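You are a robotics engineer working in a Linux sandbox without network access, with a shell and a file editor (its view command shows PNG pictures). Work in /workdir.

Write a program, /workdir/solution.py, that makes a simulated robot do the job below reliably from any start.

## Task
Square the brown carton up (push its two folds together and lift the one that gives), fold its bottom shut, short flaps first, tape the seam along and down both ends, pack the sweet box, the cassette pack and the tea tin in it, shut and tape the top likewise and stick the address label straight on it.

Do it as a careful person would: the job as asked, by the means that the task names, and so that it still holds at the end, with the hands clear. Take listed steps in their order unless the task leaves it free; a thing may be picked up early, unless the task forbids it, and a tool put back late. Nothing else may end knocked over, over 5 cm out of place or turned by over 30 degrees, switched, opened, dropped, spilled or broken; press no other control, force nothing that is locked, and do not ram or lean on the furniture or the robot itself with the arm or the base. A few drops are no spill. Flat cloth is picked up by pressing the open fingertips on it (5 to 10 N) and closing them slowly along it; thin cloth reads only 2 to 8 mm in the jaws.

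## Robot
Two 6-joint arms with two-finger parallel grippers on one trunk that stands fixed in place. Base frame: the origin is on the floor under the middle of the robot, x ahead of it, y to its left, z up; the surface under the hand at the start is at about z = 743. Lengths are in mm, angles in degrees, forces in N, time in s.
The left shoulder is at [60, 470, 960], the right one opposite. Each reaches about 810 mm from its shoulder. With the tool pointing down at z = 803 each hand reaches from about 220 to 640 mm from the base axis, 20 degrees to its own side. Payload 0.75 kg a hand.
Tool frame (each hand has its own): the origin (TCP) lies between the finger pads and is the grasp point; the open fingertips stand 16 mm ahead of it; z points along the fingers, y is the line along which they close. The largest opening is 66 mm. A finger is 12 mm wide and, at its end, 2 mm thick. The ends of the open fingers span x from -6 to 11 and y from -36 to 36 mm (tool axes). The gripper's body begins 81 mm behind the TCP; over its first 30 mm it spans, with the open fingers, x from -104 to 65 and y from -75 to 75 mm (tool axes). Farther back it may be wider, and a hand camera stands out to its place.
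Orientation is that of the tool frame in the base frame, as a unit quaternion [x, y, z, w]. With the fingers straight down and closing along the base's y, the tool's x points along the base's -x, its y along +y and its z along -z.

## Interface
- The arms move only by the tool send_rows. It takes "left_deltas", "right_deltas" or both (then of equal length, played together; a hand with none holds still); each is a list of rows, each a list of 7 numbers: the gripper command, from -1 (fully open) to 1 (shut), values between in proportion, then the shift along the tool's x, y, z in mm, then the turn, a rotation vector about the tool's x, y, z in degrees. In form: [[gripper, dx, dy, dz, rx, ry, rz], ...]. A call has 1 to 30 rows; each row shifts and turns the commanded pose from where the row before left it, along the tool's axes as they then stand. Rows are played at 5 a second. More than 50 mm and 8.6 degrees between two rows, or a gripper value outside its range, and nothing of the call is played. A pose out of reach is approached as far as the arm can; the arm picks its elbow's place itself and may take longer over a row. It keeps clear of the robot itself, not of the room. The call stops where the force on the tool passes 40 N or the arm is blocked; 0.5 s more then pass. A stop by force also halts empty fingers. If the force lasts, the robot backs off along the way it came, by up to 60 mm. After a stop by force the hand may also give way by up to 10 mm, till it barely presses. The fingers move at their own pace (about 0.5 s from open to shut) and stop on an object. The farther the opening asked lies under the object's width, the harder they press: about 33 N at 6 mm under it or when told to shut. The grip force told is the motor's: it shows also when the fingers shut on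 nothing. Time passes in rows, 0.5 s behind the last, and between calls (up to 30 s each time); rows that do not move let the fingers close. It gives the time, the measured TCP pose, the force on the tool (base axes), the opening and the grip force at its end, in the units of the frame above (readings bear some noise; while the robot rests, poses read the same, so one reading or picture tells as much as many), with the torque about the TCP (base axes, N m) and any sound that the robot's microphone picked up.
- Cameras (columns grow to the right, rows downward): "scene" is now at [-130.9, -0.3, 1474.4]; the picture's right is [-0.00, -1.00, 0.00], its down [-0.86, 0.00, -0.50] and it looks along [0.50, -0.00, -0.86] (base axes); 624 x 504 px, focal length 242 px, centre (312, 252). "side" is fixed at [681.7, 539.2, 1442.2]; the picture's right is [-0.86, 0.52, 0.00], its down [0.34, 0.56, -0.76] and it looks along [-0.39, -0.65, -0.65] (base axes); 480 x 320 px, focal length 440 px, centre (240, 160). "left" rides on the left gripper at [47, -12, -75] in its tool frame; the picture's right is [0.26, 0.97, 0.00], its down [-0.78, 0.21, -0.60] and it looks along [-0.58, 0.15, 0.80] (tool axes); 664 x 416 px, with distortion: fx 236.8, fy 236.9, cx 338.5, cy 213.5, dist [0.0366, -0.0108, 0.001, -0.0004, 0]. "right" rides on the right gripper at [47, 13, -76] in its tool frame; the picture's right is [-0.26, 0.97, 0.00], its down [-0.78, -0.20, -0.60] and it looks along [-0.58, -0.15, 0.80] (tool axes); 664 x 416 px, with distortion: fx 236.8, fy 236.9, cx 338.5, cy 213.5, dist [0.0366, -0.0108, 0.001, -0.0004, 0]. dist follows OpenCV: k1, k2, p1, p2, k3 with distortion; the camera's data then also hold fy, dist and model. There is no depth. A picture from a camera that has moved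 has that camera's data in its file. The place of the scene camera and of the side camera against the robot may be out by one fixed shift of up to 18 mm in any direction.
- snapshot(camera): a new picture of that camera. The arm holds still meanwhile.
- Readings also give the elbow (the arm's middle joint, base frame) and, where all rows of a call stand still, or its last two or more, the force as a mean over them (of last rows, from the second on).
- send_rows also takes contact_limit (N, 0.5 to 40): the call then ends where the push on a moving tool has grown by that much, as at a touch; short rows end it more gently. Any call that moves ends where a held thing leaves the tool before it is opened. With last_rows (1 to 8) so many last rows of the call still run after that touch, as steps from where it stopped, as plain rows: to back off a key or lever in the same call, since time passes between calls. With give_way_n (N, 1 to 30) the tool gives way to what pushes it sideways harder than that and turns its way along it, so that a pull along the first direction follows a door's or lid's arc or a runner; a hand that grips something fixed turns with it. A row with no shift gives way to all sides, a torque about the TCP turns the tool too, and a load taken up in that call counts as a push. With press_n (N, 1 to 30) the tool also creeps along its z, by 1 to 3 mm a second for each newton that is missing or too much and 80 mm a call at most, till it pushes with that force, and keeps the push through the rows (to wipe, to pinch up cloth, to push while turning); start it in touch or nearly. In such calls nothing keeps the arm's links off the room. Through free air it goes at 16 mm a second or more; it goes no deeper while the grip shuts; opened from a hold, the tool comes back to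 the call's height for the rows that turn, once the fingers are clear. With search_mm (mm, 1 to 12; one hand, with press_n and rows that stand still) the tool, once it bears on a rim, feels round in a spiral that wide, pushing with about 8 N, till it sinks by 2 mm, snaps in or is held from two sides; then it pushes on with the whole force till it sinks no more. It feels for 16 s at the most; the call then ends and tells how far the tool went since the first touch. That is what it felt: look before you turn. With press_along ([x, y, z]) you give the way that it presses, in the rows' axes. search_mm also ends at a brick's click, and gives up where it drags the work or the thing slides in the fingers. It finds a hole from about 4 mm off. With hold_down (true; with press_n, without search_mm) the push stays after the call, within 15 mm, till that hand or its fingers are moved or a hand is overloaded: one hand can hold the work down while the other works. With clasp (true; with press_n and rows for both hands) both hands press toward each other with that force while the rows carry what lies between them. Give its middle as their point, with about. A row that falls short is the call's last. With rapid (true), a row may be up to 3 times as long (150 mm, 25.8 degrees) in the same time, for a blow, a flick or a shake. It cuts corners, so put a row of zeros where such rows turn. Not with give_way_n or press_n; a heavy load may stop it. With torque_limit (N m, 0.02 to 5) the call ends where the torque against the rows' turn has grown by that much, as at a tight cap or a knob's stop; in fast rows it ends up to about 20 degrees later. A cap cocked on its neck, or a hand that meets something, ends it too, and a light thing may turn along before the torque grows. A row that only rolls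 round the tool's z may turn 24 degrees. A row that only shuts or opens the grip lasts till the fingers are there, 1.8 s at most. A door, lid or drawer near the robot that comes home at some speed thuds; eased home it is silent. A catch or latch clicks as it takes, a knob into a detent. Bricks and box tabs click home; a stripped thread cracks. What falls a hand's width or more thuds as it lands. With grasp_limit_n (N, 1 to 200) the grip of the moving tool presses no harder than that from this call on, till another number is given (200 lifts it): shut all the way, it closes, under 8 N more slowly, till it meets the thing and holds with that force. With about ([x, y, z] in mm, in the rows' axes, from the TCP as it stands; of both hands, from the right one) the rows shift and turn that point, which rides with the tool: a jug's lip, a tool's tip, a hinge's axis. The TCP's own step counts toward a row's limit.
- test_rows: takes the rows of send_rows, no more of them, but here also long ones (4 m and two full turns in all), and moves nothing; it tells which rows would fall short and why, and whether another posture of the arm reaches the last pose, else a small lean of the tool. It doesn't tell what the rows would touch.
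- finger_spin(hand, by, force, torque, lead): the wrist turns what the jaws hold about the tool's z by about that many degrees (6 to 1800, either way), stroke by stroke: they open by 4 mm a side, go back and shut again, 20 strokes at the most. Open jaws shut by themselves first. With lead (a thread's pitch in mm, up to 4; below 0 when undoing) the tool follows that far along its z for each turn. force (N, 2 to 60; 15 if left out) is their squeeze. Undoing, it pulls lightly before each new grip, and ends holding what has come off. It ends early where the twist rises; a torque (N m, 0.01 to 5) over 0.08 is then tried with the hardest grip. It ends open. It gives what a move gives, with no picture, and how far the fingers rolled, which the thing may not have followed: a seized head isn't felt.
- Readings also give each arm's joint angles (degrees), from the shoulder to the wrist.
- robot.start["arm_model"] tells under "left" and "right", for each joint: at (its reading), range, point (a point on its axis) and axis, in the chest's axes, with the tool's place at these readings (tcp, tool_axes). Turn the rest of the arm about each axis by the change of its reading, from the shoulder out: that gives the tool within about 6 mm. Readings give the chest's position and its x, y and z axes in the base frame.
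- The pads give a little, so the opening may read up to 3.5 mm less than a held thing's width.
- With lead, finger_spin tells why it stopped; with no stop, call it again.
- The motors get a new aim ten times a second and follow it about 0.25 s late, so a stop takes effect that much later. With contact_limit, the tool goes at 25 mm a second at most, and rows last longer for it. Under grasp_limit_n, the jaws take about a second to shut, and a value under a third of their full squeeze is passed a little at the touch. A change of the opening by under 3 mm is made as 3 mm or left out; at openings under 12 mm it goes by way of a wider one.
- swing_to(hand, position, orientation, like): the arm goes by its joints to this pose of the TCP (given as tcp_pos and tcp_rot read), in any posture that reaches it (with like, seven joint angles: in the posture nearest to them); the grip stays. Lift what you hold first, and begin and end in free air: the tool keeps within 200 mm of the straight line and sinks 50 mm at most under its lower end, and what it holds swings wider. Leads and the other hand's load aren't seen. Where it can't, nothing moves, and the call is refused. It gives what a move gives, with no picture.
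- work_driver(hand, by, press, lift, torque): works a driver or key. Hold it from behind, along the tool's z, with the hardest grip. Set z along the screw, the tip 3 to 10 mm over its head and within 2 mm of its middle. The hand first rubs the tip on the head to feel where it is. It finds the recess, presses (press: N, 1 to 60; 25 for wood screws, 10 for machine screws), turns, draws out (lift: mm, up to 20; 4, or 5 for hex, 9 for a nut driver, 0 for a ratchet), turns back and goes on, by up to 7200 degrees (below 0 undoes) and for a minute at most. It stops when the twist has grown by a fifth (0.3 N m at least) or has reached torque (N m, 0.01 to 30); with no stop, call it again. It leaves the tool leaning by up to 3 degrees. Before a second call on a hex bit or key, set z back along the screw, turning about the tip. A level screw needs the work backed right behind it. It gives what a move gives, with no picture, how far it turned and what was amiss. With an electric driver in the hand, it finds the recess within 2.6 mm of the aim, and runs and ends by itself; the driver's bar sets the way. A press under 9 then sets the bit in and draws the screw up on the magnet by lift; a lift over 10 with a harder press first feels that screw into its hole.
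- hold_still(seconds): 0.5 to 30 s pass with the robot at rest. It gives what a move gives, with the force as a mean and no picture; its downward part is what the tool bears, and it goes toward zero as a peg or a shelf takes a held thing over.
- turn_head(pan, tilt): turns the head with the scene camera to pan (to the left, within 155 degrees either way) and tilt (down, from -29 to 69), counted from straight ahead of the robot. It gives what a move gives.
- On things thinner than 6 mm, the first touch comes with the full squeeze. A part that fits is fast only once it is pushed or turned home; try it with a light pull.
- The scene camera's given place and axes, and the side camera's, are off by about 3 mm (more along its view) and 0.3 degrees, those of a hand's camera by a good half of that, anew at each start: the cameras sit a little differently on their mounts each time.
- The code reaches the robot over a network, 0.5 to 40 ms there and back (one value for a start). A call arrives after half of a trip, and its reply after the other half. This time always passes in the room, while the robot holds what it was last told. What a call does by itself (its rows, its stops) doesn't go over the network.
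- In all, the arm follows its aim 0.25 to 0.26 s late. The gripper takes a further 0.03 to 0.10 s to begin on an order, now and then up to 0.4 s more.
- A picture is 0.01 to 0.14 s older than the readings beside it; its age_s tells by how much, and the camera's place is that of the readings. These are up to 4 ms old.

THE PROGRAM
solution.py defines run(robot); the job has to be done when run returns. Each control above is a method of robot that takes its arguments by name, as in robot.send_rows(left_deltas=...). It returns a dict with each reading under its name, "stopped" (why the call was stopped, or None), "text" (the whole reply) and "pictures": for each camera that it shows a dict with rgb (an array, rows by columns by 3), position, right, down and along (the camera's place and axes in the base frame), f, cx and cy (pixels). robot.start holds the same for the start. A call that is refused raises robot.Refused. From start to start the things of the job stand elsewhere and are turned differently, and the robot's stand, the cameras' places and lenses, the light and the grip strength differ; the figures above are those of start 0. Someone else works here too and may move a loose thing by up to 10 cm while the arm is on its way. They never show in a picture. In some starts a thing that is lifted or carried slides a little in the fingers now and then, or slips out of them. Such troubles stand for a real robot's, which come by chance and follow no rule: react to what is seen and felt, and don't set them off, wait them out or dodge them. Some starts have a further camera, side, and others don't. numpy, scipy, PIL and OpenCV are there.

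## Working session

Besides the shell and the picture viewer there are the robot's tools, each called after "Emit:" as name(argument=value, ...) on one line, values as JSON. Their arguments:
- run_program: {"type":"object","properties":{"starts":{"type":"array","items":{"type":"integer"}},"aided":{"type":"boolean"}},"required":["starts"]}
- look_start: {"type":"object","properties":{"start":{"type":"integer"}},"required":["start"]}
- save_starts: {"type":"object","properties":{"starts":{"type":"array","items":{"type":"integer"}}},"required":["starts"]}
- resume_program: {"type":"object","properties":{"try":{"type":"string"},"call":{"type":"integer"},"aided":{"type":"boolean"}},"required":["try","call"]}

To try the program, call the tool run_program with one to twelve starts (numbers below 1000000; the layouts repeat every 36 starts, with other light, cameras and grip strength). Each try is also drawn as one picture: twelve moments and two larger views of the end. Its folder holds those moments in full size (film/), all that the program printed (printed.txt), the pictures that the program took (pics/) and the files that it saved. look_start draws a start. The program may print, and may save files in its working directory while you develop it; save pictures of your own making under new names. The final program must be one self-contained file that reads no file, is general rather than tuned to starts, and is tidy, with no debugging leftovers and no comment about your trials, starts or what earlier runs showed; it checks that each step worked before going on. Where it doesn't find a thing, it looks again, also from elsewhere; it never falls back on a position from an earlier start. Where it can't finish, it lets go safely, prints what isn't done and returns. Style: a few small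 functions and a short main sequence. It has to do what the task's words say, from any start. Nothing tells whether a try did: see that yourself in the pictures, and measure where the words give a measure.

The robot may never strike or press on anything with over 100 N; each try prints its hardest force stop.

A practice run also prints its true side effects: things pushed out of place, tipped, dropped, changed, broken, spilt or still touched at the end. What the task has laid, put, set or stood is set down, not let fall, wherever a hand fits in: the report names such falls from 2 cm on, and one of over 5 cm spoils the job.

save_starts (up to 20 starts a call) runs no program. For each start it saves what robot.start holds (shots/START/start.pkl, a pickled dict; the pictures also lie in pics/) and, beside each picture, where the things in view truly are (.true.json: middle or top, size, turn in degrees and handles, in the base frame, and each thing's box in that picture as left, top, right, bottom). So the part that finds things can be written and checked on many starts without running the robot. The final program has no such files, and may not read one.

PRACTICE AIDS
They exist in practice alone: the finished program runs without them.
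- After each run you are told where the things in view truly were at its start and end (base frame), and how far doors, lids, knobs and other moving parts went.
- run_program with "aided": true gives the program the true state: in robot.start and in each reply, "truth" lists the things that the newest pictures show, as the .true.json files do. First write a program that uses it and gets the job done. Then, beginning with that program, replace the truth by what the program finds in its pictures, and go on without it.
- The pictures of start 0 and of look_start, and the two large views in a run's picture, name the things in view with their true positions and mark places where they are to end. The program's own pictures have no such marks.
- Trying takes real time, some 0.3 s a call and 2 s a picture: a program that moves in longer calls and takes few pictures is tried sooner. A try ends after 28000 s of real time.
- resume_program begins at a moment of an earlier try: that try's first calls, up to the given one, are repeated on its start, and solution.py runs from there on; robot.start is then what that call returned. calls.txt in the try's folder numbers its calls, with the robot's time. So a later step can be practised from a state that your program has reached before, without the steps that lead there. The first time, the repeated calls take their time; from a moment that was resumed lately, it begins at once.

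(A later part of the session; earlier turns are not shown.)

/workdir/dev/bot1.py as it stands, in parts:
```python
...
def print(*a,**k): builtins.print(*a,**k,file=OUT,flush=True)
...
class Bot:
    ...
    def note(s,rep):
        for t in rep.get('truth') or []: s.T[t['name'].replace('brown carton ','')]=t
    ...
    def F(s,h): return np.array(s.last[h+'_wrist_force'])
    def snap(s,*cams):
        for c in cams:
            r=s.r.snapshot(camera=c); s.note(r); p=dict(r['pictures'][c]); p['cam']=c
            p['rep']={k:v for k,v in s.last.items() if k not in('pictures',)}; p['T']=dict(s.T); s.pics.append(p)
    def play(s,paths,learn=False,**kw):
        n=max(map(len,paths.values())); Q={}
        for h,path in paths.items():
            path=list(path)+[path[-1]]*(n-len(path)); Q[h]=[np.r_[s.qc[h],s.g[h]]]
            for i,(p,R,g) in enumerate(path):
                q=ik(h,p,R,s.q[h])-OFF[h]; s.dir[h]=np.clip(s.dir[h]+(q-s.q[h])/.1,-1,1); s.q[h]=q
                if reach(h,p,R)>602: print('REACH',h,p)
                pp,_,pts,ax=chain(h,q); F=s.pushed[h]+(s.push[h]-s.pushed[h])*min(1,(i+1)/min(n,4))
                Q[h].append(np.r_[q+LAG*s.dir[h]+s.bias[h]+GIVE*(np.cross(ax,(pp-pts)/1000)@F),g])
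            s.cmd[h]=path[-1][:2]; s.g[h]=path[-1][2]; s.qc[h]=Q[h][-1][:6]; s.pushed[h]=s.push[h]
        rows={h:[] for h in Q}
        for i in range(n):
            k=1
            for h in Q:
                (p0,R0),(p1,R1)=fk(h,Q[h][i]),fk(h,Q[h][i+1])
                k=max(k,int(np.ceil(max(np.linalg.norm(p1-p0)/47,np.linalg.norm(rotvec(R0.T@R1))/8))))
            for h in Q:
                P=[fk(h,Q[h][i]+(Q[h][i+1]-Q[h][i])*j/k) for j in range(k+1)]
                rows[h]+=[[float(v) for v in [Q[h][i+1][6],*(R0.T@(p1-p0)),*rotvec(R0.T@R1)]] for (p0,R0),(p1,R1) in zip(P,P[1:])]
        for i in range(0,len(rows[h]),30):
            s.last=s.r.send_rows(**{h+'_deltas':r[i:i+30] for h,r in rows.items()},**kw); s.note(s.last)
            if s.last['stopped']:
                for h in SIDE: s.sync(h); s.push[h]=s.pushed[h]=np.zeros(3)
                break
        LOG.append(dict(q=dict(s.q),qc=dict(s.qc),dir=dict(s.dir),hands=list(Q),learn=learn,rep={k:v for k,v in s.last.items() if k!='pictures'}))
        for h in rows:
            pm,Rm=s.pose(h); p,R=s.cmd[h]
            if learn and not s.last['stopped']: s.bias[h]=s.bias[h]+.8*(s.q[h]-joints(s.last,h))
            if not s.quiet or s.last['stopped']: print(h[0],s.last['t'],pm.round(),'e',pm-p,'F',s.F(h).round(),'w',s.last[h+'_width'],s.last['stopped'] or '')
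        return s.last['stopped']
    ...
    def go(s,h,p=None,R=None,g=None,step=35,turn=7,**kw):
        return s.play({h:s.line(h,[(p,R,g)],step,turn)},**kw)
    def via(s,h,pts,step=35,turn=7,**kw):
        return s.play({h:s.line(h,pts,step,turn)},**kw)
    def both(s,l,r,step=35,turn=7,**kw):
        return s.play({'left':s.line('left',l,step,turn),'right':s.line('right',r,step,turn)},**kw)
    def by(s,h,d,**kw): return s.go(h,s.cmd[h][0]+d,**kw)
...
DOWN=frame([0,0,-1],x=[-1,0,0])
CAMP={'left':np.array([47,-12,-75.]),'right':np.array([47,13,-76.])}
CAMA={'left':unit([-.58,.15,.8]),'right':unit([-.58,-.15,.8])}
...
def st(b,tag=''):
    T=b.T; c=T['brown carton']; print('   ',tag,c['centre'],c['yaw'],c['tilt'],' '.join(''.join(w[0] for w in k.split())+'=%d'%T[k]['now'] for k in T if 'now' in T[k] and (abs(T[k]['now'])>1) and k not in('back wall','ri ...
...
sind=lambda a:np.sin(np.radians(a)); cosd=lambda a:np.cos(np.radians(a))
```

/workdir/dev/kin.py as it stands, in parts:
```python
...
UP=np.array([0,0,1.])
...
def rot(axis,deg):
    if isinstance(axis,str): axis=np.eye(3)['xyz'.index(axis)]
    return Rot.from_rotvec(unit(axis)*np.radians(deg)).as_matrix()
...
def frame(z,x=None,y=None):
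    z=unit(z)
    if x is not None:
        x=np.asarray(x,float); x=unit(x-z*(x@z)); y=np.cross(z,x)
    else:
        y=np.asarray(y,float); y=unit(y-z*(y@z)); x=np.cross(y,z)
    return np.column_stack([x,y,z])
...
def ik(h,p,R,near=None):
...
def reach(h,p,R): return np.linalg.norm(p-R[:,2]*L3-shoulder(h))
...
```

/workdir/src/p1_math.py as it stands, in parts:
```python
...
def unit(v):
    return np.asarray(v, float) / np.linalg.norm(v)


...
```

Emit:
resume_program(try="010_start11", call=18, aided=true)

```text
start 11: the program ran to its end; ended at 62 s after 22 calls; force stops 0; side effects: none; picture: runs/018_start11/film.png
truly, at the start (base frame, mm): brown carton middle [380.0, 9.0, 745.0], turned -91.0 degrees; sweet box middle [442.0, 231.0, 761.0], turned -141.0 degrees; brown carton inside top [333.0, 9.0, 821.0], turned -91.0 degrees; cassette pack middle [306.0, 297.0, 778.0], turned -71.0 degrees; tea tin middle [585.0, 190.0, 778.0], turned 13.0 degrees; address label middle [552.0, 307.0, 818.0], turned -89.0 degrees; brown carton front bottom flap middle [289.0, 10.0, 745.0], turned to 0.0 degrees (shut 90.0, open 0.0); label feeder middle [590.0, 308.0, 780.0], turned -89.0 degrees; brown carton left bottom flap middle [293.0, 45.0, 751.0], turned to 0.0 degrees (shut 90.0, open 0.0); brown carton back bottom flap middle [287.0, -140.0, 754.0], turned to 0.0 degrees (shut 90.0, open 0.0); brown carton left wall middle [381.0, 44.0, 751.0], turned to 2.0 degrees (shut 90.0, open 0.0); brown carton back wall middle [378.0, -141.0, 754.0], turned to 178.0 degrees (shut 90.0, open 0.0); brown carton left top flap middle [468.0, 43.0, 751.0], turned to 0.0 degrees (shut 90.0, open 0.0); brown carton front top flap middle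 [472.0, 8.0, 745.0], turned to 0.0 degrees (shut 90.0, open 0.0); brown carton back top flap middle [470.0, -142.0, 754.0], turned to 0.0 degrees (shut 90.0, open 0.0)
truly, at the end (base frame, mm): brown carton middle [378.0, 0.0, 745.0], turned -92.0 degrees; sweet box middle [440.0, 418.0, 761.0], turned -180.0 degrees; brown carton inside top [331.0, 1.0, 821.0], turned -92.0 degrees; cassette pack middle [304.0, 401.0, 778.0], turned -90.0 degrees; tea tin middle [585.0, 190.0, 778.0], turned 13.0 degrees; address label middle [552.0, 307.0, 818.0], turned -89.0 degrees; brown carton left wall middle [380.0, 61.0, 804.0], turned to 48.4 degrees (shut 90.0, open 0.0); brown carton left top flap middle [468.0, 58.0, 804.0], turned to 0.0 degrees (shut 90.0, open 0.0); brown carton left bottom flap middle [293.0, 64.0, 804.0], turned to 0.0 degrees (shut 90.0, open 0.0); brown carton back wall middle [375.0, -100.0, 861.0], turned to 131.6 degrees (shut 90.0, open 0.0); brown carton right wall middle [372.0, -162.0, 801.0], turned to 48.4 degrees (shut 90.0, open 0.0); brown carton back top flap middle [466.0, -103.0, 861.0], turned to 0.0 degrees (shut 90.0, open 0.0); brown carton right top flap middle [460.0, -164.0, 801.0], turned to 0.0 degrees (shut 90.0, open 0.0); brown carton back bottom flap middle [283.0, -97.0, 861.0], turned to 0.0 degrees (shut 90.0, open 0.0); brown carton right bottom flap middle [285.0, -158.0, 801.0], turned to -0.0 degrees (shut 90.0, open 0.0); brown carton front top flap middle [469.0, -4.0, 745.0], turned to 0.4 degrees (shut 90.0, open 0.0)
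truly, parts that move: brown carton front bottom flap turns from 90 (shut) to 0 (open) degrees: 0 at the start, 0 to 0.5 on the way, 0.5 at the end; brown carton left bottom flap turns from 90 (shut) to 0 (open) degrees: 0 at the start, 0 to 0 on the way, 0 at the end; brown carton back bottom flap turns from 90 (shut) to 0 (open) degrees: 0 at the start, 0 to 0 on the way, 0 at the end; brown carton left wall turns from 90 (shut) to 0 (open) degrees: 2 at the start, 2 to 110.6 on the way, 48.4 at the end; brown carton back wall turns from 90 (shut) to 0 (open) degrees: 178 at the start, 69.5 to 178 on the way, 131.6 at the end; brown carton left top flap turns from 90 (shut) to 0 (open) degrees: 0 at the start, 0 to 0 on the way, 0 at the end; brown carton front top flap turns from 90 (shut) to 0 (open) degrees: 0 at the start, 0 to 0.4 on the way, 0.4 at the end; brown carton back top flap turns from 90 (shut) to 0 (open) degrees: 0 at the start, 0 to 0 on the way, 0 at the end
```

```bash
cd /workdir && ./last 3 0.7 2 16; cat runs/018*/calls.txt | tail -22 | tr '\n' ';'
```

```text
runs/018_start11
 [380.0, 9.0, 745.0] -91.0 0 lw=2
 [379.0, 4.0, 745.0] -91.0 0 lw=7
15 [ 5.3 17.9 -1.2] [ -0.8 -24.7 -2.1] [380.0, 4.0, 745.0] -91.0 0 lw=13
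25 [ 4.6 12.2 -1.5] [ -1.6 -18. 2.3] [380.0, 5.0, 745.0] -91.0 0 lw=24
35 [ 1.8 10.8 0.1] [ -1.6 -14.8 3. ] [381.0, 6.0, 745.0] -91.0 0 lw=34
50 [1.7 8.2 0.5] [ 0.3 -9. 2.6] [381.0, 7.0, 745.0] -91.0 0 lw=49
65 [0.7 8.9 1.1] [ -3.5 -12.3 13.3] [382.0, 7.0, 745.0] -91.0 0 lw=64
80 [0.1 2.1 1.2] [-2.8 -6.2 1.8] [379.0, 4.0, 746.0] -92.0 1 lw=84
90 [0.5 1.1 0. ] [-3.3 -6.1 2. ] [379.0, 2.0, 747.0] -92.0 1 lw=96
100 [ 1.5 5.7 -0.1] [ -4.2 -10.7 0.9] [381.0, -11.0, 749.0] -93.0 2 lw=110
90 [-1.2 1. -3.7] [4.4 4.5 0.6] [381.0, -11.0, 749.0] -93.0 2 lw=100
80 [-0.7 1.7 -3.6] [3.4 4.6 0.4] [381.0, -11.0, 749.0] -93.0 2 lw=87
70 [ 0. 1.2 -2.6] [5.1 4.8 0.1] [381.0, -11.0, 749.0] -93.0 2 lw=78
60 [-0.8 1.1 -3.1] [ 4.1 3.7 -1.1] [381.0, -11.0, 749.0] -93.0 2 lw=68
 [381.0, -11.0, 749.0] -93.0 2 lw=48
 [381.0, -11.0, 749.0] -93.0 2 lw=48
(1392, 291)
19 25.9 s snapshot;20 29.5 s send_rows;21 31.1 s send_rows;22 32.2 s send_rows;23 34.9 s send_rows;24 35.8 s send_rows;25 37.0 s send_rows;26 38.1 s send_rows;27 39.5 s send_rows;28 40.8 s send_rows;29 42.2 s send_rows;30 43.3 s send_rows;31 44.5 s send_rows;32 44.5 s snapshot;33 44.6 s snapshot;34 44.6 s snapshot;35 45.8 s send_rows;36 46.9 s send_rows;37 48.1 s send_rows;38 49.2 s send_rows;39 51.6 s send_rows;40 62.1 s hold_still;
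```

```bash
cd /workdir && cat > dev/e_1.py <<'E'
def main(b):
    b.quiet=True
    b.snap('scene'); T=b.T
    z=743; c=np.array([380,0,z]); C=rot('z',-92); u,v,w=C.T; f=lambda *a:c+C@a
    def tr(p,t,g=1): R=frame(-sind(t)*u-cosd(t)*w,x=-v); return p-R@[2,5.5,8],R,g
    for i in range(3): b.note(b.r.hold_still(seconds=30)); print(T['left wall']['now'])
    b.both([(b.cmd['left'][0]+[0,60,20],)],[tr(f(112+150*cosd(a),0,5+150*sind(a)),4) for a in(90,80,70,60)]+[tr(f(240,0,200),10)],step=10); print(T['left wall']['now'])
    for i in range(3): b.note(b.r.hold_still(seconds=30)); print(T['left wall']['now'])
E
./mk dev/e_1.py
```

```text
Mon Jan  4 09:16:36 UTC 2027
```

Emit:
resume_program(try="018_start11", call=31, aided=true)

```text
start 11: the program ran to its end; ended at 233 s after 8 calls; force stops 0; side effects: none; picture: runs/019_start11/film.png
truly, at the start (base frame, mm): brown carton middle [380.0, 9.0, 745.0], turned -91.0 degrees; sweet box middle [442.0, 231.0, 761.0], turned -141.0 degrees; brown carton inside top [333.0, 9.0, 821.0], turned -91.0 degrees; cassette pack middle [306.0, 297.0, 778.0], turned -71.0 degrees; tea tin middle [585.0, 190.0, 778.0], turned 13.0 degrees; address label middle [552.0, 307.0, 818.0], turned -89.0 degrees; brown carton front bottom flap middle [289.0, 10.0, 745.0], turned to 0.0 degrees (shut 90.0, open 0.0); label feeder middle [590.0, 308.0, 780.0], turned -89.0 degrees; brown carton left bottom flap middle [293.0, 45.0, 751.0], turned to 0.0 degrees (shut 90.0, open 0.0); brown carton back bottom flap middle [287.0, -140.0, 754.0], turned to 0.0 degrees (shut 90.0, open 0.0); brown carton left wall middle [381.0, 44.0, 751.0], turned to 2.0 degrees (shut 90.0, open 0.0); brown carton back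 wall middle [378.0, -141.0, 754.0], turned to 178.0 degrees (shut 90.0, open 0.0); brown carton left top flap middle [468.0, 43.0, 751.0], turned to 0.0 degrees (shut 90.0, open 0.0); brown carton front top flap middle [472.0, 8.0, 745.0], turned to 0.0 degrees (shut 90.0, open 0.0); brown carton back top flap middle [470.0, -142.0, 754.0], turned to 0.0 degrees (shut 90.0, open 0.0)
truly, at the end (base frame, mm): brown carton middle [378.0, 15.0, 745.0], turned -91.0 degrees; sweet box middle [440.0, 418.0, 761.0], turned -180.0 degrees; brown carton inside top [331.0, 16.0, 821.0], turned -91.0 degrees; cassette pack middle [304.0, 401.0, 778.0], turned -90.0 degrees; tea tin middle [585.0, 190.0, 778.0], turned 13.0 degrees; address label middle [552.0, 307.0, 818.0], turned -89.0 degrees; brown carton left wall middle [380.0, 93.0, 814.0], turned to 62.9 degrees (shut 90.0, open 0.0); brown carton left top flap middle [467.0, 91.0, 814.0], turned to 0.0 degrees (shut 90.0, open 0.0); brown carton left bottom flap middle [292.0, 95.0, 814.0], turned to 0.0 degrees (shut 90.0, open 0.0); brown carton right wall middle [374.0, -131.0, 813.0], turned to 62.9 degrees (shut 90.0, open 0.0); brown carton right top flap middle [462.0, -133.0, 812.0], turned to 0.0 degrees (shut 90.0, open 0.0); brown carton right bottom flap middle [287.0, -128.0, 812.0], turned to -0.0 degrees (shut 90.0, open 0.0); brown carton front top flap middle [469.0, 13.0, 745.0], turned to 0.3 degrees (shut 90.0, open 0.0); brown carton front bottom flap middle [287.0, 17.0, 745.0], turned to 0.4 degrees (shut 90.0, open 0.0); brown carton back wall middle [376.0, -53.0, 882.0], turned to 117.1 degrees (shut 90.0, open 0.0); brown carton back top flap middle [468.0, -55.0, 882.0], turned to 0.0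 degrees (shut 90.0, open 0.0)
truly, parts that move: brown carton front bottom flap turns from 90 (shut) to 0 (open) degrees: 0 at the start, 0 to 0.5 on the way, 0.4 at the end; brown carton left bottom flap turns from 90 (shut) to 0 (open) degrees: 0 at the start, 0 to 0 on the way, 0 at the end; brown carton back bottom flap turns from 90 (shut) to 0 (open) degrees: 0 at the start, 0 to 0 on the way, 0 at the end; brown carton left wall turns from 90 (shut) to 0 (open) degrees: 2 at the start, 2 to 112.1 on the way, 62.9 at the end; brown carton back wall turns from 90 (shut) to 0 (open) degrees: 178 at the start, 67.9 to 178 on the way, 117.1 at the end; brown carton left top flap turns from 90 (shut) to 0 (open) degrees: 0 at the start, 0 to 0 on the way, 0 at the end; brown carton front top flap turns from 90 (shut) to 0 (open) degrees: 0 at the start, 0 to 0.4 on the way, 0.3 at the end; brown carton back top flap turns from 90 (shut) to 0 (open) degrees: 0 at the start, 0 to 0 on the way, 0 at the end
```

```bash
cd /workdir && ./last 3 0.7 1 16
```

```text
runs/019_start11
112.0
112.1
112.1
62.9
62.9
62.9
62.9
(1308, 352)
```

```bash
cd /workdir && sed -i 's/for i in range(3): b.note(b.r.hold_still(seconds=30)); print(T\[.left wall.\]\[.now.\])/XX/' dev/e_1.py && python3 - <<'E'
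s=open('/workdir/dev/e_1.py').read()
s=s.replace('XX',"for i in range(12): b.note(b.r.hold_still(seconds=30))",1)
s=s.replace('XX','''b.go('left',[330,330,950],DOWN)
    for top in(120,140,160,175):
        b.snap('scene'); t=T['left wall']; a0=t['now']; u=unit(np.cross(UP,t['axis'])); v=np.cross(w,u); c=np.array(t['centre'])-u*(75*cosd(a0)-110); c[2]=z; C=np.column_stack([u,v,w])
        R=frame(-w-.4*u,x=-v); P=lambda a,h=0:(f(90+150*cosd(a),0,7+150*sind(a)+h)-R@[2,0,16],R)
        b.via('right',[P(a0,50),P(a0,20)],learn=True); b.go('right',*P(a0),step=8); b.push['right']=-w*10-u*10*cosd(a0)/sind(a0)
        for a in np.linspace(a0,top,9):
            b.push['right']=-w*10*sind(a)-u*(10*cosd(a)+2); b.go('right',*P(a),step=8)
        print(top,T['left wall']['now'],b.F('right'))
        for a in np.linspace(top,top*.5,8):
            b.push['right']=-w*3; b.go('right',*P(a),step=8)
        print(T['left wall']['now']); b.push['right']=w*0; b.go('right',*P(a,50),step=8); print('free',T['left wall']['now'])
    b.snap('scene','side')''',1)
open('/workdir/dev/e_1.py','w').write(s)
E
./mk dev/e_1.py
```

```text
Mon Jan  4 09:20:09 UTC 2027
```

Emit:
resume_program(try="018_start11", call=31, aided=true)

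```text
start 11: the program ran to its end; ended at 528 s after 101 calls; force stops 0; side effects: none; picture: runs/020_start11/film.png
truly, at the start (base frame, mm): brown carton middle [380.0, 9.0, 745.0], turned -91.0 degrees; sweet box middle [442.0, 231.0, 761.0], turned -141.0 degrees; brown carton inside top [333.0, 9.0, 821.0], turned -91.0 degrees; cassette pack middle [306.0, 297.0, 778.0], turned -71.0 degrees; tea tin middle [585.0, 190.0, 778.0], turned 13.0 degrees; address label middle [552.0, 307.0, 818.0], turned -89.0 degrees; brown carton front bottom flap middle [289.0, 10.0, 745.0], turned to 0.0 degrees (shut 90.0, open 0.0); label feeder middle [590.0, 308.0, 780.0], turned -89.0 degrees; brown carton left bottom flap middle [293.0, 45.0, 751.0], turned to 0.0 degrees (shut 90.0, open 0.0); brown carton back bottom flap middle [287.0, -140.0, 754.0], turned to 0.0 degrees (shut 90.0, open 0.0); brown carton left wall middle [381.0, 44.0, 751.0], turned to 2.0 degrees (shut 90.0, open 0.0); brown carton back wall middle [378.0, -141.0, 754.0], turned to 178.0 degrees (shut 90.0, open 0.0); brown carton left top flap middle [468.0, 43.0, 751.0], turned to 0.0 degrees (shut 90.0, open 0.0); brown carton front top flap middle [472.0, 8.0, 745.0], turned to 0.0 degrees (shut 90.0, open 0.0); brown carton back top flap middle [470.0, -142.0, 754.0], turned to 0.0 degrees (shut 90.0, open 0.0)
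truly, at the end (base frame, mm): sweet box middle [440.0, 418.0, 761.0], turned -180.0 degrees; brown carton inside top [334.0, 167.0, 821.0], turned -95.0 degrees; cassette pack middle [304.0, 401.0, 778.0], turned -90.0 degrees; tea tin middle [585.0, 190.0, 778.0], turned 13.0 degrees; address label middle [552.0, 307.0, 818.0], turned -89.0 degrees; brown carton back wall middle [370.0, 20.0, 791.0], turned to 163.4 degrees (shut 90.0, open 0.0); brown carton back top flap middle [461.0, 13.0, 791.0], turned to 0.0 degrees (shut 90.0, open 0.0); brown carton back bottom flap middle [279.0, 27.0, 791.0], turned to 0.0 degrees (shut 90.0, open 0.0); brown carton left bottom flap middle [297.0, 209.0, 770.0], turned to -0.0 degrees (shut 90.0, open 0.0); brown carton right wall middle [367.0, -18.0, 766.0], turned to 16.6 degrees (shut 90.0, open 0.0); brown carton left wall middle [384.0, 202.0, 770.0], turned to 16.6 degrees (shut 90.0, open 0.0); brown carton right bottom flap middle [280.0, -11.0, 766.0], turned to -0.0 degrees (shut 90.0, open 0.0); brown carton front bottom flap middle [290.0, 171.0, 745.0], turned to 0.4 degrees (shut 90.0, open 0.0); brown carton left top flap middle [472.0, 195.0, 770.0], turned to 0.0 degrees (shut 90.0, open 0.0); brown carton front top flap middle [472.0, 156.0, 745.0], turned to 0.3 degrees (shut 90.0, open 0.0); label feeder middle [590.0, 308.0, 780.0], turned -89.0 degrees
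truly, parts that move: brown carton front bottom flap turns from 90 (shut) to 0 (open) degrees: 0 at the start, 0 to 0.5 on the way, 0.4 at the end; brown carton left bottom flap turns from 90 (shut) to 0 (open) degrees: 0 at the start, 0 to 0 on the way, -0 at the end; brown carton back bottom flap turns from 90 (shut) to 0 (open) degrees: 0 at the start, 0 to 0 on the way, 0 at the end; brown carton left wall turns from 90 (shut) to 0 (open) degrees: 2 at the start, 2 to 112.4 on the way, 16.6 at the end; brown carton back wall turns from 90 (shut) to 0 (open) degrees: 178 at the start, 67.6 to 178 on the way, 163.4 at the end; brown carton left top flap turns from 90 (shut) to 0 (open) degrees: 0 at the start, 0 to 0 on the way, 0 at the end; brown carton front top flap turns from 90 (shut) to 0 (open) degrees: 0 at the start, 0 to 0.4 on the way, 0.3 at the end; brown carton back top flap turns from 90 (shut) to 0 (open) degrees: 0 at the start, 0 to 0 on the way, 0 at the end
```

```bash
cd /workdir; ./last 3 0.7 1 16
```

```text
runs/020_start11
63.3
120 43.1 [-3.6 -5.1 1.1]
43.1
free 43.1
140 28.0 [-5.4 -9.9 0.7]
37.4
free 37.4
REACH right [385.6 100.1 894.9]
REACH right [385.9 105.7 891.4]
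REACH right [386.2 111.4 887.9]
REACH right [386.6 117.1 884.4]
REACH right [386.9 122.7 880.8]
REACH right [387.2 127.3 876. ]
REACH right [387.5 131.8 871.1]
REACH right [387.7 136.3 866.2]
REACH right [388. 140.9 861.3]
REACH right [388.3 145.4 856.5]
REACH right [388.6 149.9 851.6]
REACH right [388.7 153. 845.7]
REACH right [388.9 156.1 839.8]
REACH right [389.1 159.2 833.9]
REACH right [389.3 162.3 828. ]
REACH right [389.5 165.4 822.1]
REACH right [389.7 168.5 816.2]
160 11.7 [3.9 4. 0.3]
REACH right [389.7 168.5 816.2]
REACH right [389.5 165.2 822.9]
REACH right [389.3 162. 829.6]
REACH right [389.1 158.8 836.3]
REACH right [388.9 155.5 843.1]
REACH right [388.6 151. 849. ]
REACH right [388.4 146.5 855. ]
REACH right [388.1 142. 860.9]
REACH right [387.8 137.5 866.9]
REACH right [387.5 132. 871.8]
REACH right [387.1 126.4 876.8]
REACH right [386.8 120.8 881.7]
REACH right [386.5 115.2 886.6]
REACH right [386.1 108.7 890.4]
REACH right [385.7 102.3 894.1]
24.1
free 24.1
REACH right [382. 102. 903.6]
REACH right [382.5 108.7 901.4]
REACH right [382.9 115.3 899.1]
REACH right [383.4 121.9 896.8]
REACH right [383.8 127.4 892.5]
REACH right [384.2 133. 888.2]
REACH right [384.5 138.5 883.9]
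REACH right [384.9 144. 879.6]
REACH right [385.3 149.6 875.2]
REACH right [385.7 155.1 870.9]
REACH right [386.1 160.6 866.6]
REACH right [386.4 164.5 860.8]
REACH right [386.6 168.3 854.9]
REACH right [386.9 172.2 849. ]
REACH right [387.2 176. 843.1]
REACH right [387.4 179.9 837.3]
REACH right [387.7 183.7 831.4]
REACH right [388. 187.6 825.5]
REACH right [388.1 189.3 818.7]
REACH right [388.2 191.1 811.9]
REACH right [388.3 192.8 805.1]
REACH right [388.5 194.5 798.3]
REACH right [388.6 196.3 791.5]
REACH right [388.7 198. 784.7]
REACH right [388.8 199.8 777.9]
175 2.7 [4. 6. 0.2]
REACH right [388.8 199.8 777.9]
REACH right [388.7 198.5 784.3]
REACH right [388.7 197.2 790.7]
REACH right [388.6 196. 797.1]
REACH right [388.5 194.7 803.6]
REACH right [388.4 193.4 810. ]
REACH right [388.2 190.8 815.9]
REACH right [388. 188.2 821.9]
REACH right [387.8 185.6 827.9]
REACH right [387.6 182.9 833.9]
REACH right [387.5 180.3 839.9]
REACH right [387.2 176.4 845.1]
REACH right [386.9 172.6 850.4]
REACH right [386.7 168.7 855.7]
REACH right [386.4 164.9 860.9]
REACH right [386.1 161. 866.2]
REACH right [385.8 156.1 870.5]
REACH right [385.4 151.2 874.8]
REACH right [385.1 146.3 879.1]
REACH right [384.7 141.4 883.4]
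REACH right [384.4 136.5 887.7]
REACH right [384. 130.8 890.9]
REACH right [383.6 125.1 894. ]
REACH right [383.2 119.4 897.2]
REACH right [382.8 113.7 900.3]
REACH right [382.4 108. 903.4]
REACH right [382. 101.7 905.3]
16.6
free 16.6
(1308, 1056)
```

```bash
cd /workdir
sed -i "s/if reach(h,p,R)>602: print('REACH',h,p)/if reach(h,p,R)>602 and i==n-1: print('REACH',h,p)/" dev/bot1.py
cat > dev/e_1.py <<'E'
def main(b):
    b.quiet=True
    b.snap('scene'); T=b.T
    z=743; c=np.array([381,7,z]); C=rot('z',-91); u,v,w=C.T; f=lambda *a:c+C@a
    def tr(p,t,g=1): R=frame(-sind(t)*u-cosd(t)*w,x=-v); return p-R@[2,5.5,8],R,g
    b.r.hold_still(seconds=8)
    b.via('right',[tr(f(114+150*cosd(a),0,5+150*sind(a)),4) for a in(80,70,60,50)]+[tr(f(240,0,170),10)],step=10); print(T['left wall']['now'])
    for top in(130,155,175):
        b.snap('scene'); t=T['left wall']; a0=t['now']; u=unit(np.cross(UP,t['axis'])); v=np.cross(w,u); c=np.array(t['centre'])-u*(75*cosd(a0)-110); c[2]=z; C=np.column_stack([u,v,w]); print(c,a0)
        R=frame(-w-.2*u,x=-v); P=lambda a,h=0:(f(95+150*cosd(min(a,118)),0,7+150*sind(a)+h)-R@[2,0,16],R)
        RL=frame(u-w,x=-v)
        b.both([(f(-130,0,20)-RL@[2,-2,16],RL)],[P(a0,50),P(a0,20)],learn=True); b.both([(f(-130,0,3)-RL@[2,-2,16],),(f(-113,0,3)-RL@[2,-2,16],)],[P(a0)],step=8)
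        b.push['right']=-w*8-u*3; b.via('right',[P(a) for a in np.linspace(a0,90,5)],step=10); print(T['left wall']['now'])
        b.by('left',-u*100+w*30)
        b.push['right']=-w*8; b.via('right',[P(a) for a in np.linspace(90,118,4)],step=10); print(T['left wall']['now'])
        b.push['right']=-w*3; b.via('right',[P(a) for a in np.linspace(118,top,6)],step=12)
        b.r.hold_still(seconds=8)
        print(top,T['left wall']['now'],b.F('right'))
        b.push['right']=w*0; b.go('right',*P(118,50),step=10); print('free',T['left wall']['now'])
    b.snap('scene','side')
E
./mk dev/e_1.py
```

```text
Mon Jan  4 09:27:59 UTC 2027
```

Emit:
resume_program(try="018_start11", call=30, aided=true)

```text
start 11: the program ran to its end; ended at 132 s after 32 calls; force stops 0; side effects: none; picture: runs/021_start11/film.png
truly, at the start (base frame, mm): brown carton middle [380.0, 9.0, 745.0], turned -91.0 degrees; sweet box middle [442.0, 231.0, 761.0], turned -141.0 degrees; brown carton inside top [333.0, 9.0, 821.0], turned -91.0 degrees; cassette pack middle [306.0, 297.0, 778.0], turned -71.0 degrees; tea tin middle [585.0, 190.0, 778.0], turned 13.0 degrees; address label middle [552.0, 307.0, 818.0], turned -89.0 degrees; brown carton front bottom flap middle [289.0, 10.0, 745.0], turned to 0.0 degrees (shut 90.0, open 0.0); label feeder middle [590.0, 308.0, 780.0], turned -89.0 degrees; brown carton left bottom flap middle [293.0, 45.0, 751.0], turned to 0.0 degrees (shut 90.0, open 0.0); brown carton back bottom flap middle [287.0, -140.0, 754.0], turned to 0.0 degrees (shut 90.0, open 0.0); brown carton left wall middle [381.0, 44.0, 751.0], turned to 2.0 degrees (shut 90.0, open 0.0); brown carton back wall middle [378.0, -141.0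, 754.0], turned to 178.0 degrees (shut 90.0, open 0.0); brown carton left top flap middle [468.0, 43.0, 751.0], turned to 0.0 degrees (shut 90.0, open 0.0); brown carton front top flap middle [472.0, 8.0, 745.0], turned to 0.0 degrees (shut 90.0, open 0.0); brown carton back top flap middle [470.0, -142.0, 754.0], turned to 0.0 degrees (shut 90.0, open 0.0)
truly, at the end (base frame, mm): brown carton middle [380.0, 22.0, 745.0], turned -91.0 degrees; sweet box middle [440.0, 418.0, 761.0], turned -180.0 degrees; brown carton inside top [333.0, 22.0, 821.0], turned -91.0 degrees; cassette pack middle [304.0, 401.0, 778.0], turned -90.0 degrees; tea tin middle [585.0, 190.0, 778.0], turned 13.0 degrees; address label middle [552.0, 307.0, 818.0], turned -89.0 degrees; brown carton left wall middle [381.0, 58.0, 759.0], turned to 7.9 degrees (shut 90.0, open 0.0); brown carton left top flap middle [468.0, 56.0, 759.0], turned to 0.0 degrees (shut 90.0, open 0.0); brown carton back wall middle [379.0, -127.0, 769.0], turned to 172.1 degrees (shut 90.0, open 0.0); brown carton left bottom flap middle [293.0, 59.0, 759.0], turned to 0.0 degrees (shut 90.0, open 0.0); brown carton front top flap middle [472.0, 20.0, 745.0], turned to 0.4 degrees (shut 90.0, open 0.0); label feeder middle [590.0, 308.0, 780.0], turned -89.0 degrees; brown carton front bottom flap middle [289.0, 23.0, 745.0], turned to 0.4 degrees (shut 90.0, open 0.0); brown carton back top flap middle [470.0, -128.0, 769.0], turned to 0.0 degrees (shut 90.0, open 0.0); brown carton back bottom flap middle [287.0, -126.0, 769.0], turned to 0.0 degrees (shut 90.0, open 0.0); brown carton right bottom flap middle [291.0, -162.0, 755.0], turned to -0.0 degrees (shut 90.0, open 0.0)
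truly, parts that move: brown carton front bottom flap turns from 90 (shut) to 0 (open) degrees: 0 at the start, 0 to 0.5 on the way, 0.4 at the end; brown carton left bottom flap turns from 90 (shut) to 0 (open) degrees: 0 at the start, 0 to 0 on the way, 0 at the end; brown carton back bottom flap turns from 90 (shut) to 0 (open) degrees: 0 at the start, 0 to 0 on the way, 0 at the end; brown carton left wall turns from 90 (shut) to 0 (open) degrees: 2 at the start, 2 to 96.3 on the way, 7.9 at the end; brown carton back wall turns from 90 (shut) to 0 (open) degrees: 178 at the start, 83.7 to 178 on the way, 172.1 at the end; brown carton left top flap turns from 90 (shut) to 0 (open) degrees: 0 at the start, 0 to 0 on the way, 0 at the end; brown carton front top flap turns from 90 (shut) to 0 (open) degrees: 0 at the start, 0 to 0.4 on the way, 0.4 at the end; brown carton back top flap turns from 90 (shut) to 0 (open) degrees: 0 at the start, 0 to 0 on the way, 0 at the end
```

```bash
cd /workdir; ./last 3 0.7 1 16
```

```text
runs/021_start11
46.4
[380.4 2.7 743. ] 46.4
42.7
42.7
130 42.7 [1.9 1.2 2.2]
free 42.6
[380.5 5.2 743. ] 42.6
38.8
38.8
155 20.3 [1.3 0.4 2.3]
free 21.7
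[380.6 18.7 743. ] 21.7
21.7
21.7
175 2.0 [0.3 0.5 5.2]
free 7.9
(1308, 704)
```

```bash
cd /workdir && cat > dev/e_sq.py <<'E'
def main(b):
    b.quiet=True
    b.snap('scene'); T=b.T; st(b)
    z=743
    def fr():
        global u,v,w,f
        c=np.array([*T['brown carton']['centre'][:2],z]); C=rot('z',T['brown carton']['yaw'])
        u,v,w=C.T; f=lambda *a:c+C@a
    def tl(p,t,g=1): R=frame(sind(t)*u-cosd(t)*w,x=-v); return p-R@[2,-2,16],R,g
    def tr(p,t,g=-1): R=frame(-sind(t)*u-cosd(t)*w,x=-v); return p-R@[2,-33,12],R,g
    fr(); lt,rt,zl,zr=23,17,1.5,5.5
    b.both([tl(f(-123,0,60),lt),tl(f(-123,0,25),lt)],[tr(f(274,0,60),rt),tr(f(274,0,30),rt)],learn=True)
    b.both([tl(f(-123,0,zl),lt),tl(f(-110,0,zl),lt)],[tr(f(274,0,zr),rt),tr(f(260,0,zr),rt)],step=8)
    for F in(14,18,22,26,30):
        b.push={'left':u*F,'right':-u*F}
        b.both([tl(f(-105,0,zl),lt)]*3,[tr(f(261,0,zr),rt)]*3,step=8)
        b.both([tl(f(-105,0,zl),t) for t in(23,23,20,18,20,23,26,29,26,23)],[tr(f(261,0,zr+14),rt)],step=8); st(b,F)
        if T['left wall']['now']>4: break
    def arc(a,t):
        d=unit([220+150*cosd(a),0,150*sind(a)]); F=np.interp(a,[8,25,50],[22,13,6])*(d[0]*u+d[2]*w)
        b.push={'left':F*[1,1,0],'right':-F}
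        b.both([tl(f(-107,0,zl),np.interp(a,[10,95],[23,49]))],[tr(f(112+150*cosd(a),0,150*sind(a)),t)],step=12)
        print(a,b.F('left'),b.F('right'),end=''); st(b)
    for a,t in[(15,17),(25,16),(45,14),(65,12),(85,10)]: arc(a,t)
    b.snap('side','right')
    b.push['right']=-u*2-w*8
    b.go('right',*tr(f(112+150*cosd(85),0,163),-2),step=4,turn=3); st(b)
    b.push['left']=u*0; b.by('left',-u*100+w*60); st(b)
    b.snap('side','right')
    P=lambda a,h=0:tr(f(112+150*cosd(min(a,120)),0,16+150*sind(a)+h),-5)
    b.via('right',[P(a) for a in np.linspace(90,120,4)],step=10); print(T['left wall']['now'])
    b.push['right']=-w*3; b.via('right',[P(a) for a in np.linspace(120,172,6)],step=12)
    b.r.hold_still(seconds=8)
    print(T['left wall']['now'],b.F('right')); b.snap('side')
    b.push['right']=w*0; b.go('right',*P(118,60),step=10); print('free',T['left wall']['now'])
    b.snap('scene')
E
./mk dev/e_sq.py
```

```text
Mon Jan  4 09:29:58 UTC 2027
```

Emit:
resume_program(try="010_start11", call=18, aided=true)

```text
start 11: the program ran to its end; ended at 61 s after 22 calls; force stops 1, the hardest at 48 N; side effects: none; picture: runs/022_start11/film.png
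truly, at the start (base frame, mm): brown carton middle [380.0, 9.0, 745.0], turned -91.0 degrees; sweet box middle [442.0, 231.0, 761.0], turned -141.0 degrees; brown carton inside top [333.0, 9.0, 821.0], turned -91.0 degrees; cassette pack middle [306.0, 297.0, 778.0], turned -71.0 degrees; tea tin middle [585.0, 190.0, 778.0], turned 13.0 degrees; address label middle [552.0, 307.0, 818.0], turned -89.0 degrees; brown carton front bottom flap middle [289.0, 10.0, 745.0], turned to 0.0 degrees (shut 90.0, open 0.0); label feeder middle [590.0, 308.0, 780.0], turned -89.0 degrees; brown carton left bottom flap middle [293.0, 45.0, 751.0], turned to 0.0 degrees (shut 90.0, open 0.0); brown carton back bottom flap middle [287.0, -140.0, 754.0], turned to 0.0 degrees (shut 90.0, open 0.0); brown carton left wall middle [381.0, 44.0, 751.0], turned to 2.0 degrees (shut 90.0, open 0.0); brown carton back wall middle [378.0, -141.0, 754.0], turned to 178.0 degrees (shut 90.0, open 0.0); brown carton left top flap middle [468.0, 43.0, 751.0], turned to 0.0 degrees (shut 90.0, open 0.0); brown carton front top flap middle [472.0, 8.0, 745.0], turned to 0.0 degrees (shut 90.0, open 0.0); brown carton back top flap middle [470.0, -142.0, 754.0], turned to 0.0 degrees (shut 90.0, open 0.0)
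truly, at the end (base frame, mm): brown carton middle [380.0, -13.0, 745.0], turned -91.0 degrees; sweet box middle [440.0, 418.0, 761.0], turned -180.0 degrees; brown carton inside top [333.0, -13.0, 821.0], turned -91.0 degrees; cassette pack middle [304.0, 401.0, 778.0], turned -90.0 degrees; tea tin middle [585.0, 190.0, 778.0], turned 13.0 degrees; address label middle [552.0, 307.0, 818.0], turned -89.0 degrees; brown carton back wall middle [380.0, -16.0, 898.0], turned to 91.0 degrees (shut 90.0, open 0.0); brown carton back bottom flap middle [289.0, -15.0, 898.0], turned to 0.0 degrees (shut 90.0, open 0.0); brown carton back top flap middle [471.0, -17.0, 898.0], turned to 0.0 degrees (shut 90.0, open 0.0); brown carton left wall middle [381.0, 97.0, 822.0], turned to 89.0 degrees (shut 90.0, open 0.0); brown carton left top flap middle [469.0, 96.0, 822.0], turned to -0.0 degrees (shut 90.0, open 0.0); brown carton left bottom flap middle [294.0, 98.0, 822.0], turned to -0.0 degrees (shut 90.0, open 0.0); brown carton right wall middle [379.0, -126.0, 822.0], turned to 89.0 degrees (shut 90.0, open 0.0); brown carton right bottom flap middle [291.0, -125.0, 821.0], turned to -0.0 degrees (shut 90.0, open 0.0); brown carton right top flap middle [466.0, -127.0, 821.0], turned to -0.0 degrees (shut 90.0, open 0.0); brown carton front bottom flap middle [289.0, -12.0, 745.0], turned to 0.1 degrees (shut 90.0, open 0.0)
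truly, parts that move: brown carton front bottom flap turns from 90 (shut) to 0 (open) degrees: 0 at the start, 0 to 0.1 on the way, 0.1 at the end; brown carton left bottom flap turns from 90 (shut) to 0 (open) degrees: 0 at the start, 0 to 0 on the way, -0 at the end; brown carton back bottom flap turns from 90 (shut) to 0 (open) degrees: 0 at the start, 0 to 0 on the way, 0 at the end; brown carton left wall turns from 90 (shut) to 0 (open) degrees: 2 at the start, 2 to 134.8 on the way, 89 at the end; brown carton back wall turns from 90 (shut) to 0 (open) degrees: 178 at the start, 45.2 to 178 on the way, 91 at the end; brown carton left top flap turns from 90 (shut) to 0 (open) degrees: 0 at the start, 0 to 0 on the way, -0 at the end; brown carton front top flap turns from 90 (shut) to 0 (open) degrees: 0 at the start, 0 to 0.1 on the way, 0.1 at the end; brown carton back top flap turns from 90 (shut) to 0 (open) degrees: 0 at the start, 0 to 0 on the way, 0 at the end
```

```bash
cd /workdir; ./last 3 0.7 2 16
```

```text
runs/022_start11
 [380.0, 9.0, 745.0] -91.0 0 lw=2
 14 [380.0, 6.0, 745.0] -91.0 0 lw=6
15 [ 5.6 15.5 -3.4] [ -1.3 -20.4 -3. ] [379.0, 5.0, 745.0] -91.0 0 lw=12
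25 [ 4.9 10.8 -0.5] [ -0.9 -15.9 -1. ] [379.0, 5.0, 745.0] -91.0 0 lw=23
45 [ 1.6 3.8 -1.5] [ 0.1 -6. -1.4] [380.0, 5.0, 746.0] -91.0 0 lw=45
65 [-1.4 6.7 2.6] [-2.9 -8.5 7.2] [380.0, 5.0, 747.0] -91.0 1 lw=66
85 [-0.6 4.1 1. ] [-2.5 -6.7 5.4] [380.0, 5.0, 745.0] -91.0 0 lw=88
 [380.0, 5.0, 745.0] -91.0 0 lw=87
 [379.0, 5.0, 745.0] -91.0 0 lw=87
REACH right [381.9 5.9 898. ]
134.2
r 50.2 [381. 12. 875.] e [0. 0. 0.] F [-3. -5. 1.] w 64.0 stopped in row 9 (right hand): the force on the tool passed its limit at 48 N (the readings are from after the stop); the commanded pose is now the measured one
134.8 [-3.1 -5. 0.7]
REACH right [381.9 1.3 960.5]
free 89.0
(1392, 704)
```

```bash
cd /workdir
cp dev/e_sq.py dev/e_sq_ok.py; cat runs/022*/calls.txt | tail -3; python3 - <<'E'
import pickle,numpy as np
L=pickle.load(open('runs/004_start11/log.pkl','rb'))
for i,p in enumerate(L['pics']):
    if p['cam']=='right':
        g=np.array([490,-345,772.])-p['position']; x=g@p['right']/(g@p['along']); y=g@p['down']/(g@p['along'])
        if abs(x)<.7 and abs(y)<.5: print(i,np.round(p['position']),round(x,2),round(y,2))
E
ls runs/004_start11/pics | grep right.png | tr '\n' ' '
```

```text
38 58.7 s snapshot
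39 61.1 s send_rows
40 61.1 s snapshot
3 [ 284. -438. 1093.] 0.38 -0.12
10 [ 293.   -3. 1047.] -0.42 0.27
000_right.png 005_right.png 009_right.png 011_right.png 014_right.png 018_right.png 022_right.png 026_right.png 030_right.png 033_right.png 038_right.png 040_right.png 044_right.png 050_right.png 054_right.png 058_right.png 061_right.png 065_right.png 
```

```bash
cd /workdir && cat >> dev/bot1.py <<'E'
def lookat(b,h,eye,target,xh=None):
    eye=np.array(eye,float); d=unit(np.array(target)-eye); best=None
    B=frame(CAMA[h],x=[1,0,0])
    for a in range(0,360,15):
        R=rot(d,a)@frame(d,x=[1,.1,.01])@B.T; p=eye-R@CAMP[h]; q=ik(h,p,R)
        low=min((p+R@k)[2] for k in([0,36,16],[0,-36,16],[-104,0,-81],[-104,0,-125],[0,75,-81],[0,-75,-81],[65,0,-80]))
        c=max(0,reach(h,p,R)-580)*5+abs(q[3])*.5+abs(q[5])*.2+max(0,q[4]-115)*9+max(0,20-q[4])*5+max(0,815-low)*9
        if best is None or c<best[0]: best=(c,p,R)
    b.via(h,[(b.cmd[h][0]+UP*40,),(best[1]+UP*40,best[2]),(best[1],)],learn=True); b.snap(h)
E
cat > dev/e_1.py <<'E'
def main(b):
    b.quiet=True
    b.go('right',[330,-330,980],DOWN)
    b.snap('scene'); T=b.T
    c=np.array([490,-345,743.]); G=rot('z',27); g=lambda *a:c+G@a
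    for e,t in[((135,-40,165),(135,-40,50)),((140,60,140),(135,-40,30)),((140,-140,140),(135,-40,30)),((-70,-17,160),(-70,-17,30)),((-60,-120,135),(-50,-17,30)),((190,0,160),(135,-40,30))]:
        lookat(b,'right',g(*e),g(*t))
E
./mk dev/e_1.py
```

```text
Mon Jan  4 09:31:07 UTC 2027
```

Emit:
resume_program(try="022_start11", call=40, aided=true)

```text
start 11: the program ran to its end; ended at 88 s after 14 calls; force stops 1, the hardest at 48 N; side effects: none; picture: runs/023_start11/film.png
truly, at the start (base frame, mm): brown carton middle [380.0, 9.0, 745.0], turned -91.0 degrees; sweet box middle [442.0, 231.0, 761.0], turned -141.0 degrees; brown carton inside top [333.0, 9.0, 821.0], turned -91.0 degrees; cassette pack middle [306.0, 297.0, 778.0], turned -71.0 degrees; tea tin middle [585.0, 190.0, 778.0], turned 13.0 degrees; address label middle [552.0, 307.0, 818.0], turned -89.0 degrees; brown carton front bottom flap middle [289.0, 10.0, 745.0], turned to 0.0 degrees (shut 90.0, open 0.0); label feeder middle [590.0, 308.0, 780.0], turned -89.0 degrees; brown carton left bottom flap middle [293.0, 45.0, 751.0], turned to 0.0 degrees (shut 90.0, open 0.0); brown carton back bottom flap middle [287.0, -140.0, 754.0], turned to 0.0 degrees (shut 90.0, open 0.0); brown carton left wall middle [381.0, 44.0, 751.0], turned to 2.0 degrees (shut 90.0, open 0.0); brown carton back wall middle [378.0, -141.0, 754.0], turned to 178.0 degrees (shut 90.0, open 0.0); brown carton left top flap middle [468.0, 43.0, 751.0], turned to 0.0 degrees (shut 90.0, open 0.0); brown carton front top flap middle [472.0, 8.0, 745.0], turned to 0.0 degrees (shut 90.0, open 0.0); brown carton back top flap middle [470.0, -142.0, 754.0], turned to 0.0 degrees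 (shut 90.0, open 0.0)
truly, at the end (base frame, mm): brown carton middle [380.0, -13.0, 745.0], turned -91.0 degrees; sweet box middle [440.0, 418.0, 761.0], turned -180.0 degrees; brown carton inside top [333.0, -13.0, 821.0], turned -91.0 degrees; cassette pack middle [304.0, 401.0, 778.0], turned -90.0 degrees; tea tin middle [585.0, 190.0, 778.0], turned 13.0 degrees; address label middle [552.0, 307.0, 818.0], turned -89.0 degrees; red tape gun middle [490.0, -345.0, 772.0], turned 27.0 degrees; brown carton left wall middle [381.0, 97.0, 822.0], turned to 88.9 degrees (shut 90.0, open 0.0); brown carton left top flap middle [469.0, 96.0, 822.0], turned to -0.0 degrees (shut 90.0, open 0.0); brown carton left bottom flap middle [294.0, 98.0, 822.0], turned to -0.0 degrees (shut 90.0, open 0.0); label feeder middle [590.0, 308.0, 780.0], turned -89.0 degrees; brown carton right top flap middle [466.0, -127.0, 821.0], turned to -0.0 degrees (shut 90.0, open 0.0); brown carton back wall middle [380.0, -16.0, 898.0], turned to 91.1 degrees (shut 90.0, open 0.0); brown carton front top flap middle [471.0, -14.0, 745.0], turned to 0.1 degrees (shut 90.0, open 0.0); brown carton back top flap middle [471.0, -17.0, 898.0], turned to 0.0 degrees (shut 90.0, open 0.0); brown carton front bottom flap middle [289.0, -12.0, 745.0], turned to 0.1 degrees (shut 90.0, open 0.0)
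truly, parts that move: brown carton front bottom flap turns from 90 (shut) to 0 (open) degrees: 0 at the start, 0 to 0.1 on the way, 0.1 at the end; brown carton left bottom flap turns from 90 (shut) to 0 (open) degrees: 0 at the start, 0 to 0 on the way, -0 at the end; brown carton back bottom flap turns from 90 (shut) to 0 (open) degrees: 0 at the start, 0 to 0 on the way, 0 at the end; brown carton left wall turns from 90 (shut) to 0 (open) degrees: 2 at the start, 2 to 134.8 on the way, 88.9 at the end; brown carton back wall turns from 90 (shut) to 0 (open) degrees: 178 at the start, 45.2 to 178 on the way, 91.1 at the end; brown carton left top flap turns from 90 (shut) to 0 (open) degrees: 0 at the start, 0 to 0 on the way, -0 at the end; brown carton front top flap turns from 90 (shut) to 0 (open) degrees: 0 at the start, 0 to 0.1 on the way, 0.1 at the end; brown carton back top flap turns from 90 (shut) to 0 (open) degrees: 0 at the start, 0 to 0 on the way, 0 at the end
```

```bash
cd /workdir; ./last 3 1 2 16
```

```text
runs/023_start11
(1992, 1512)
```

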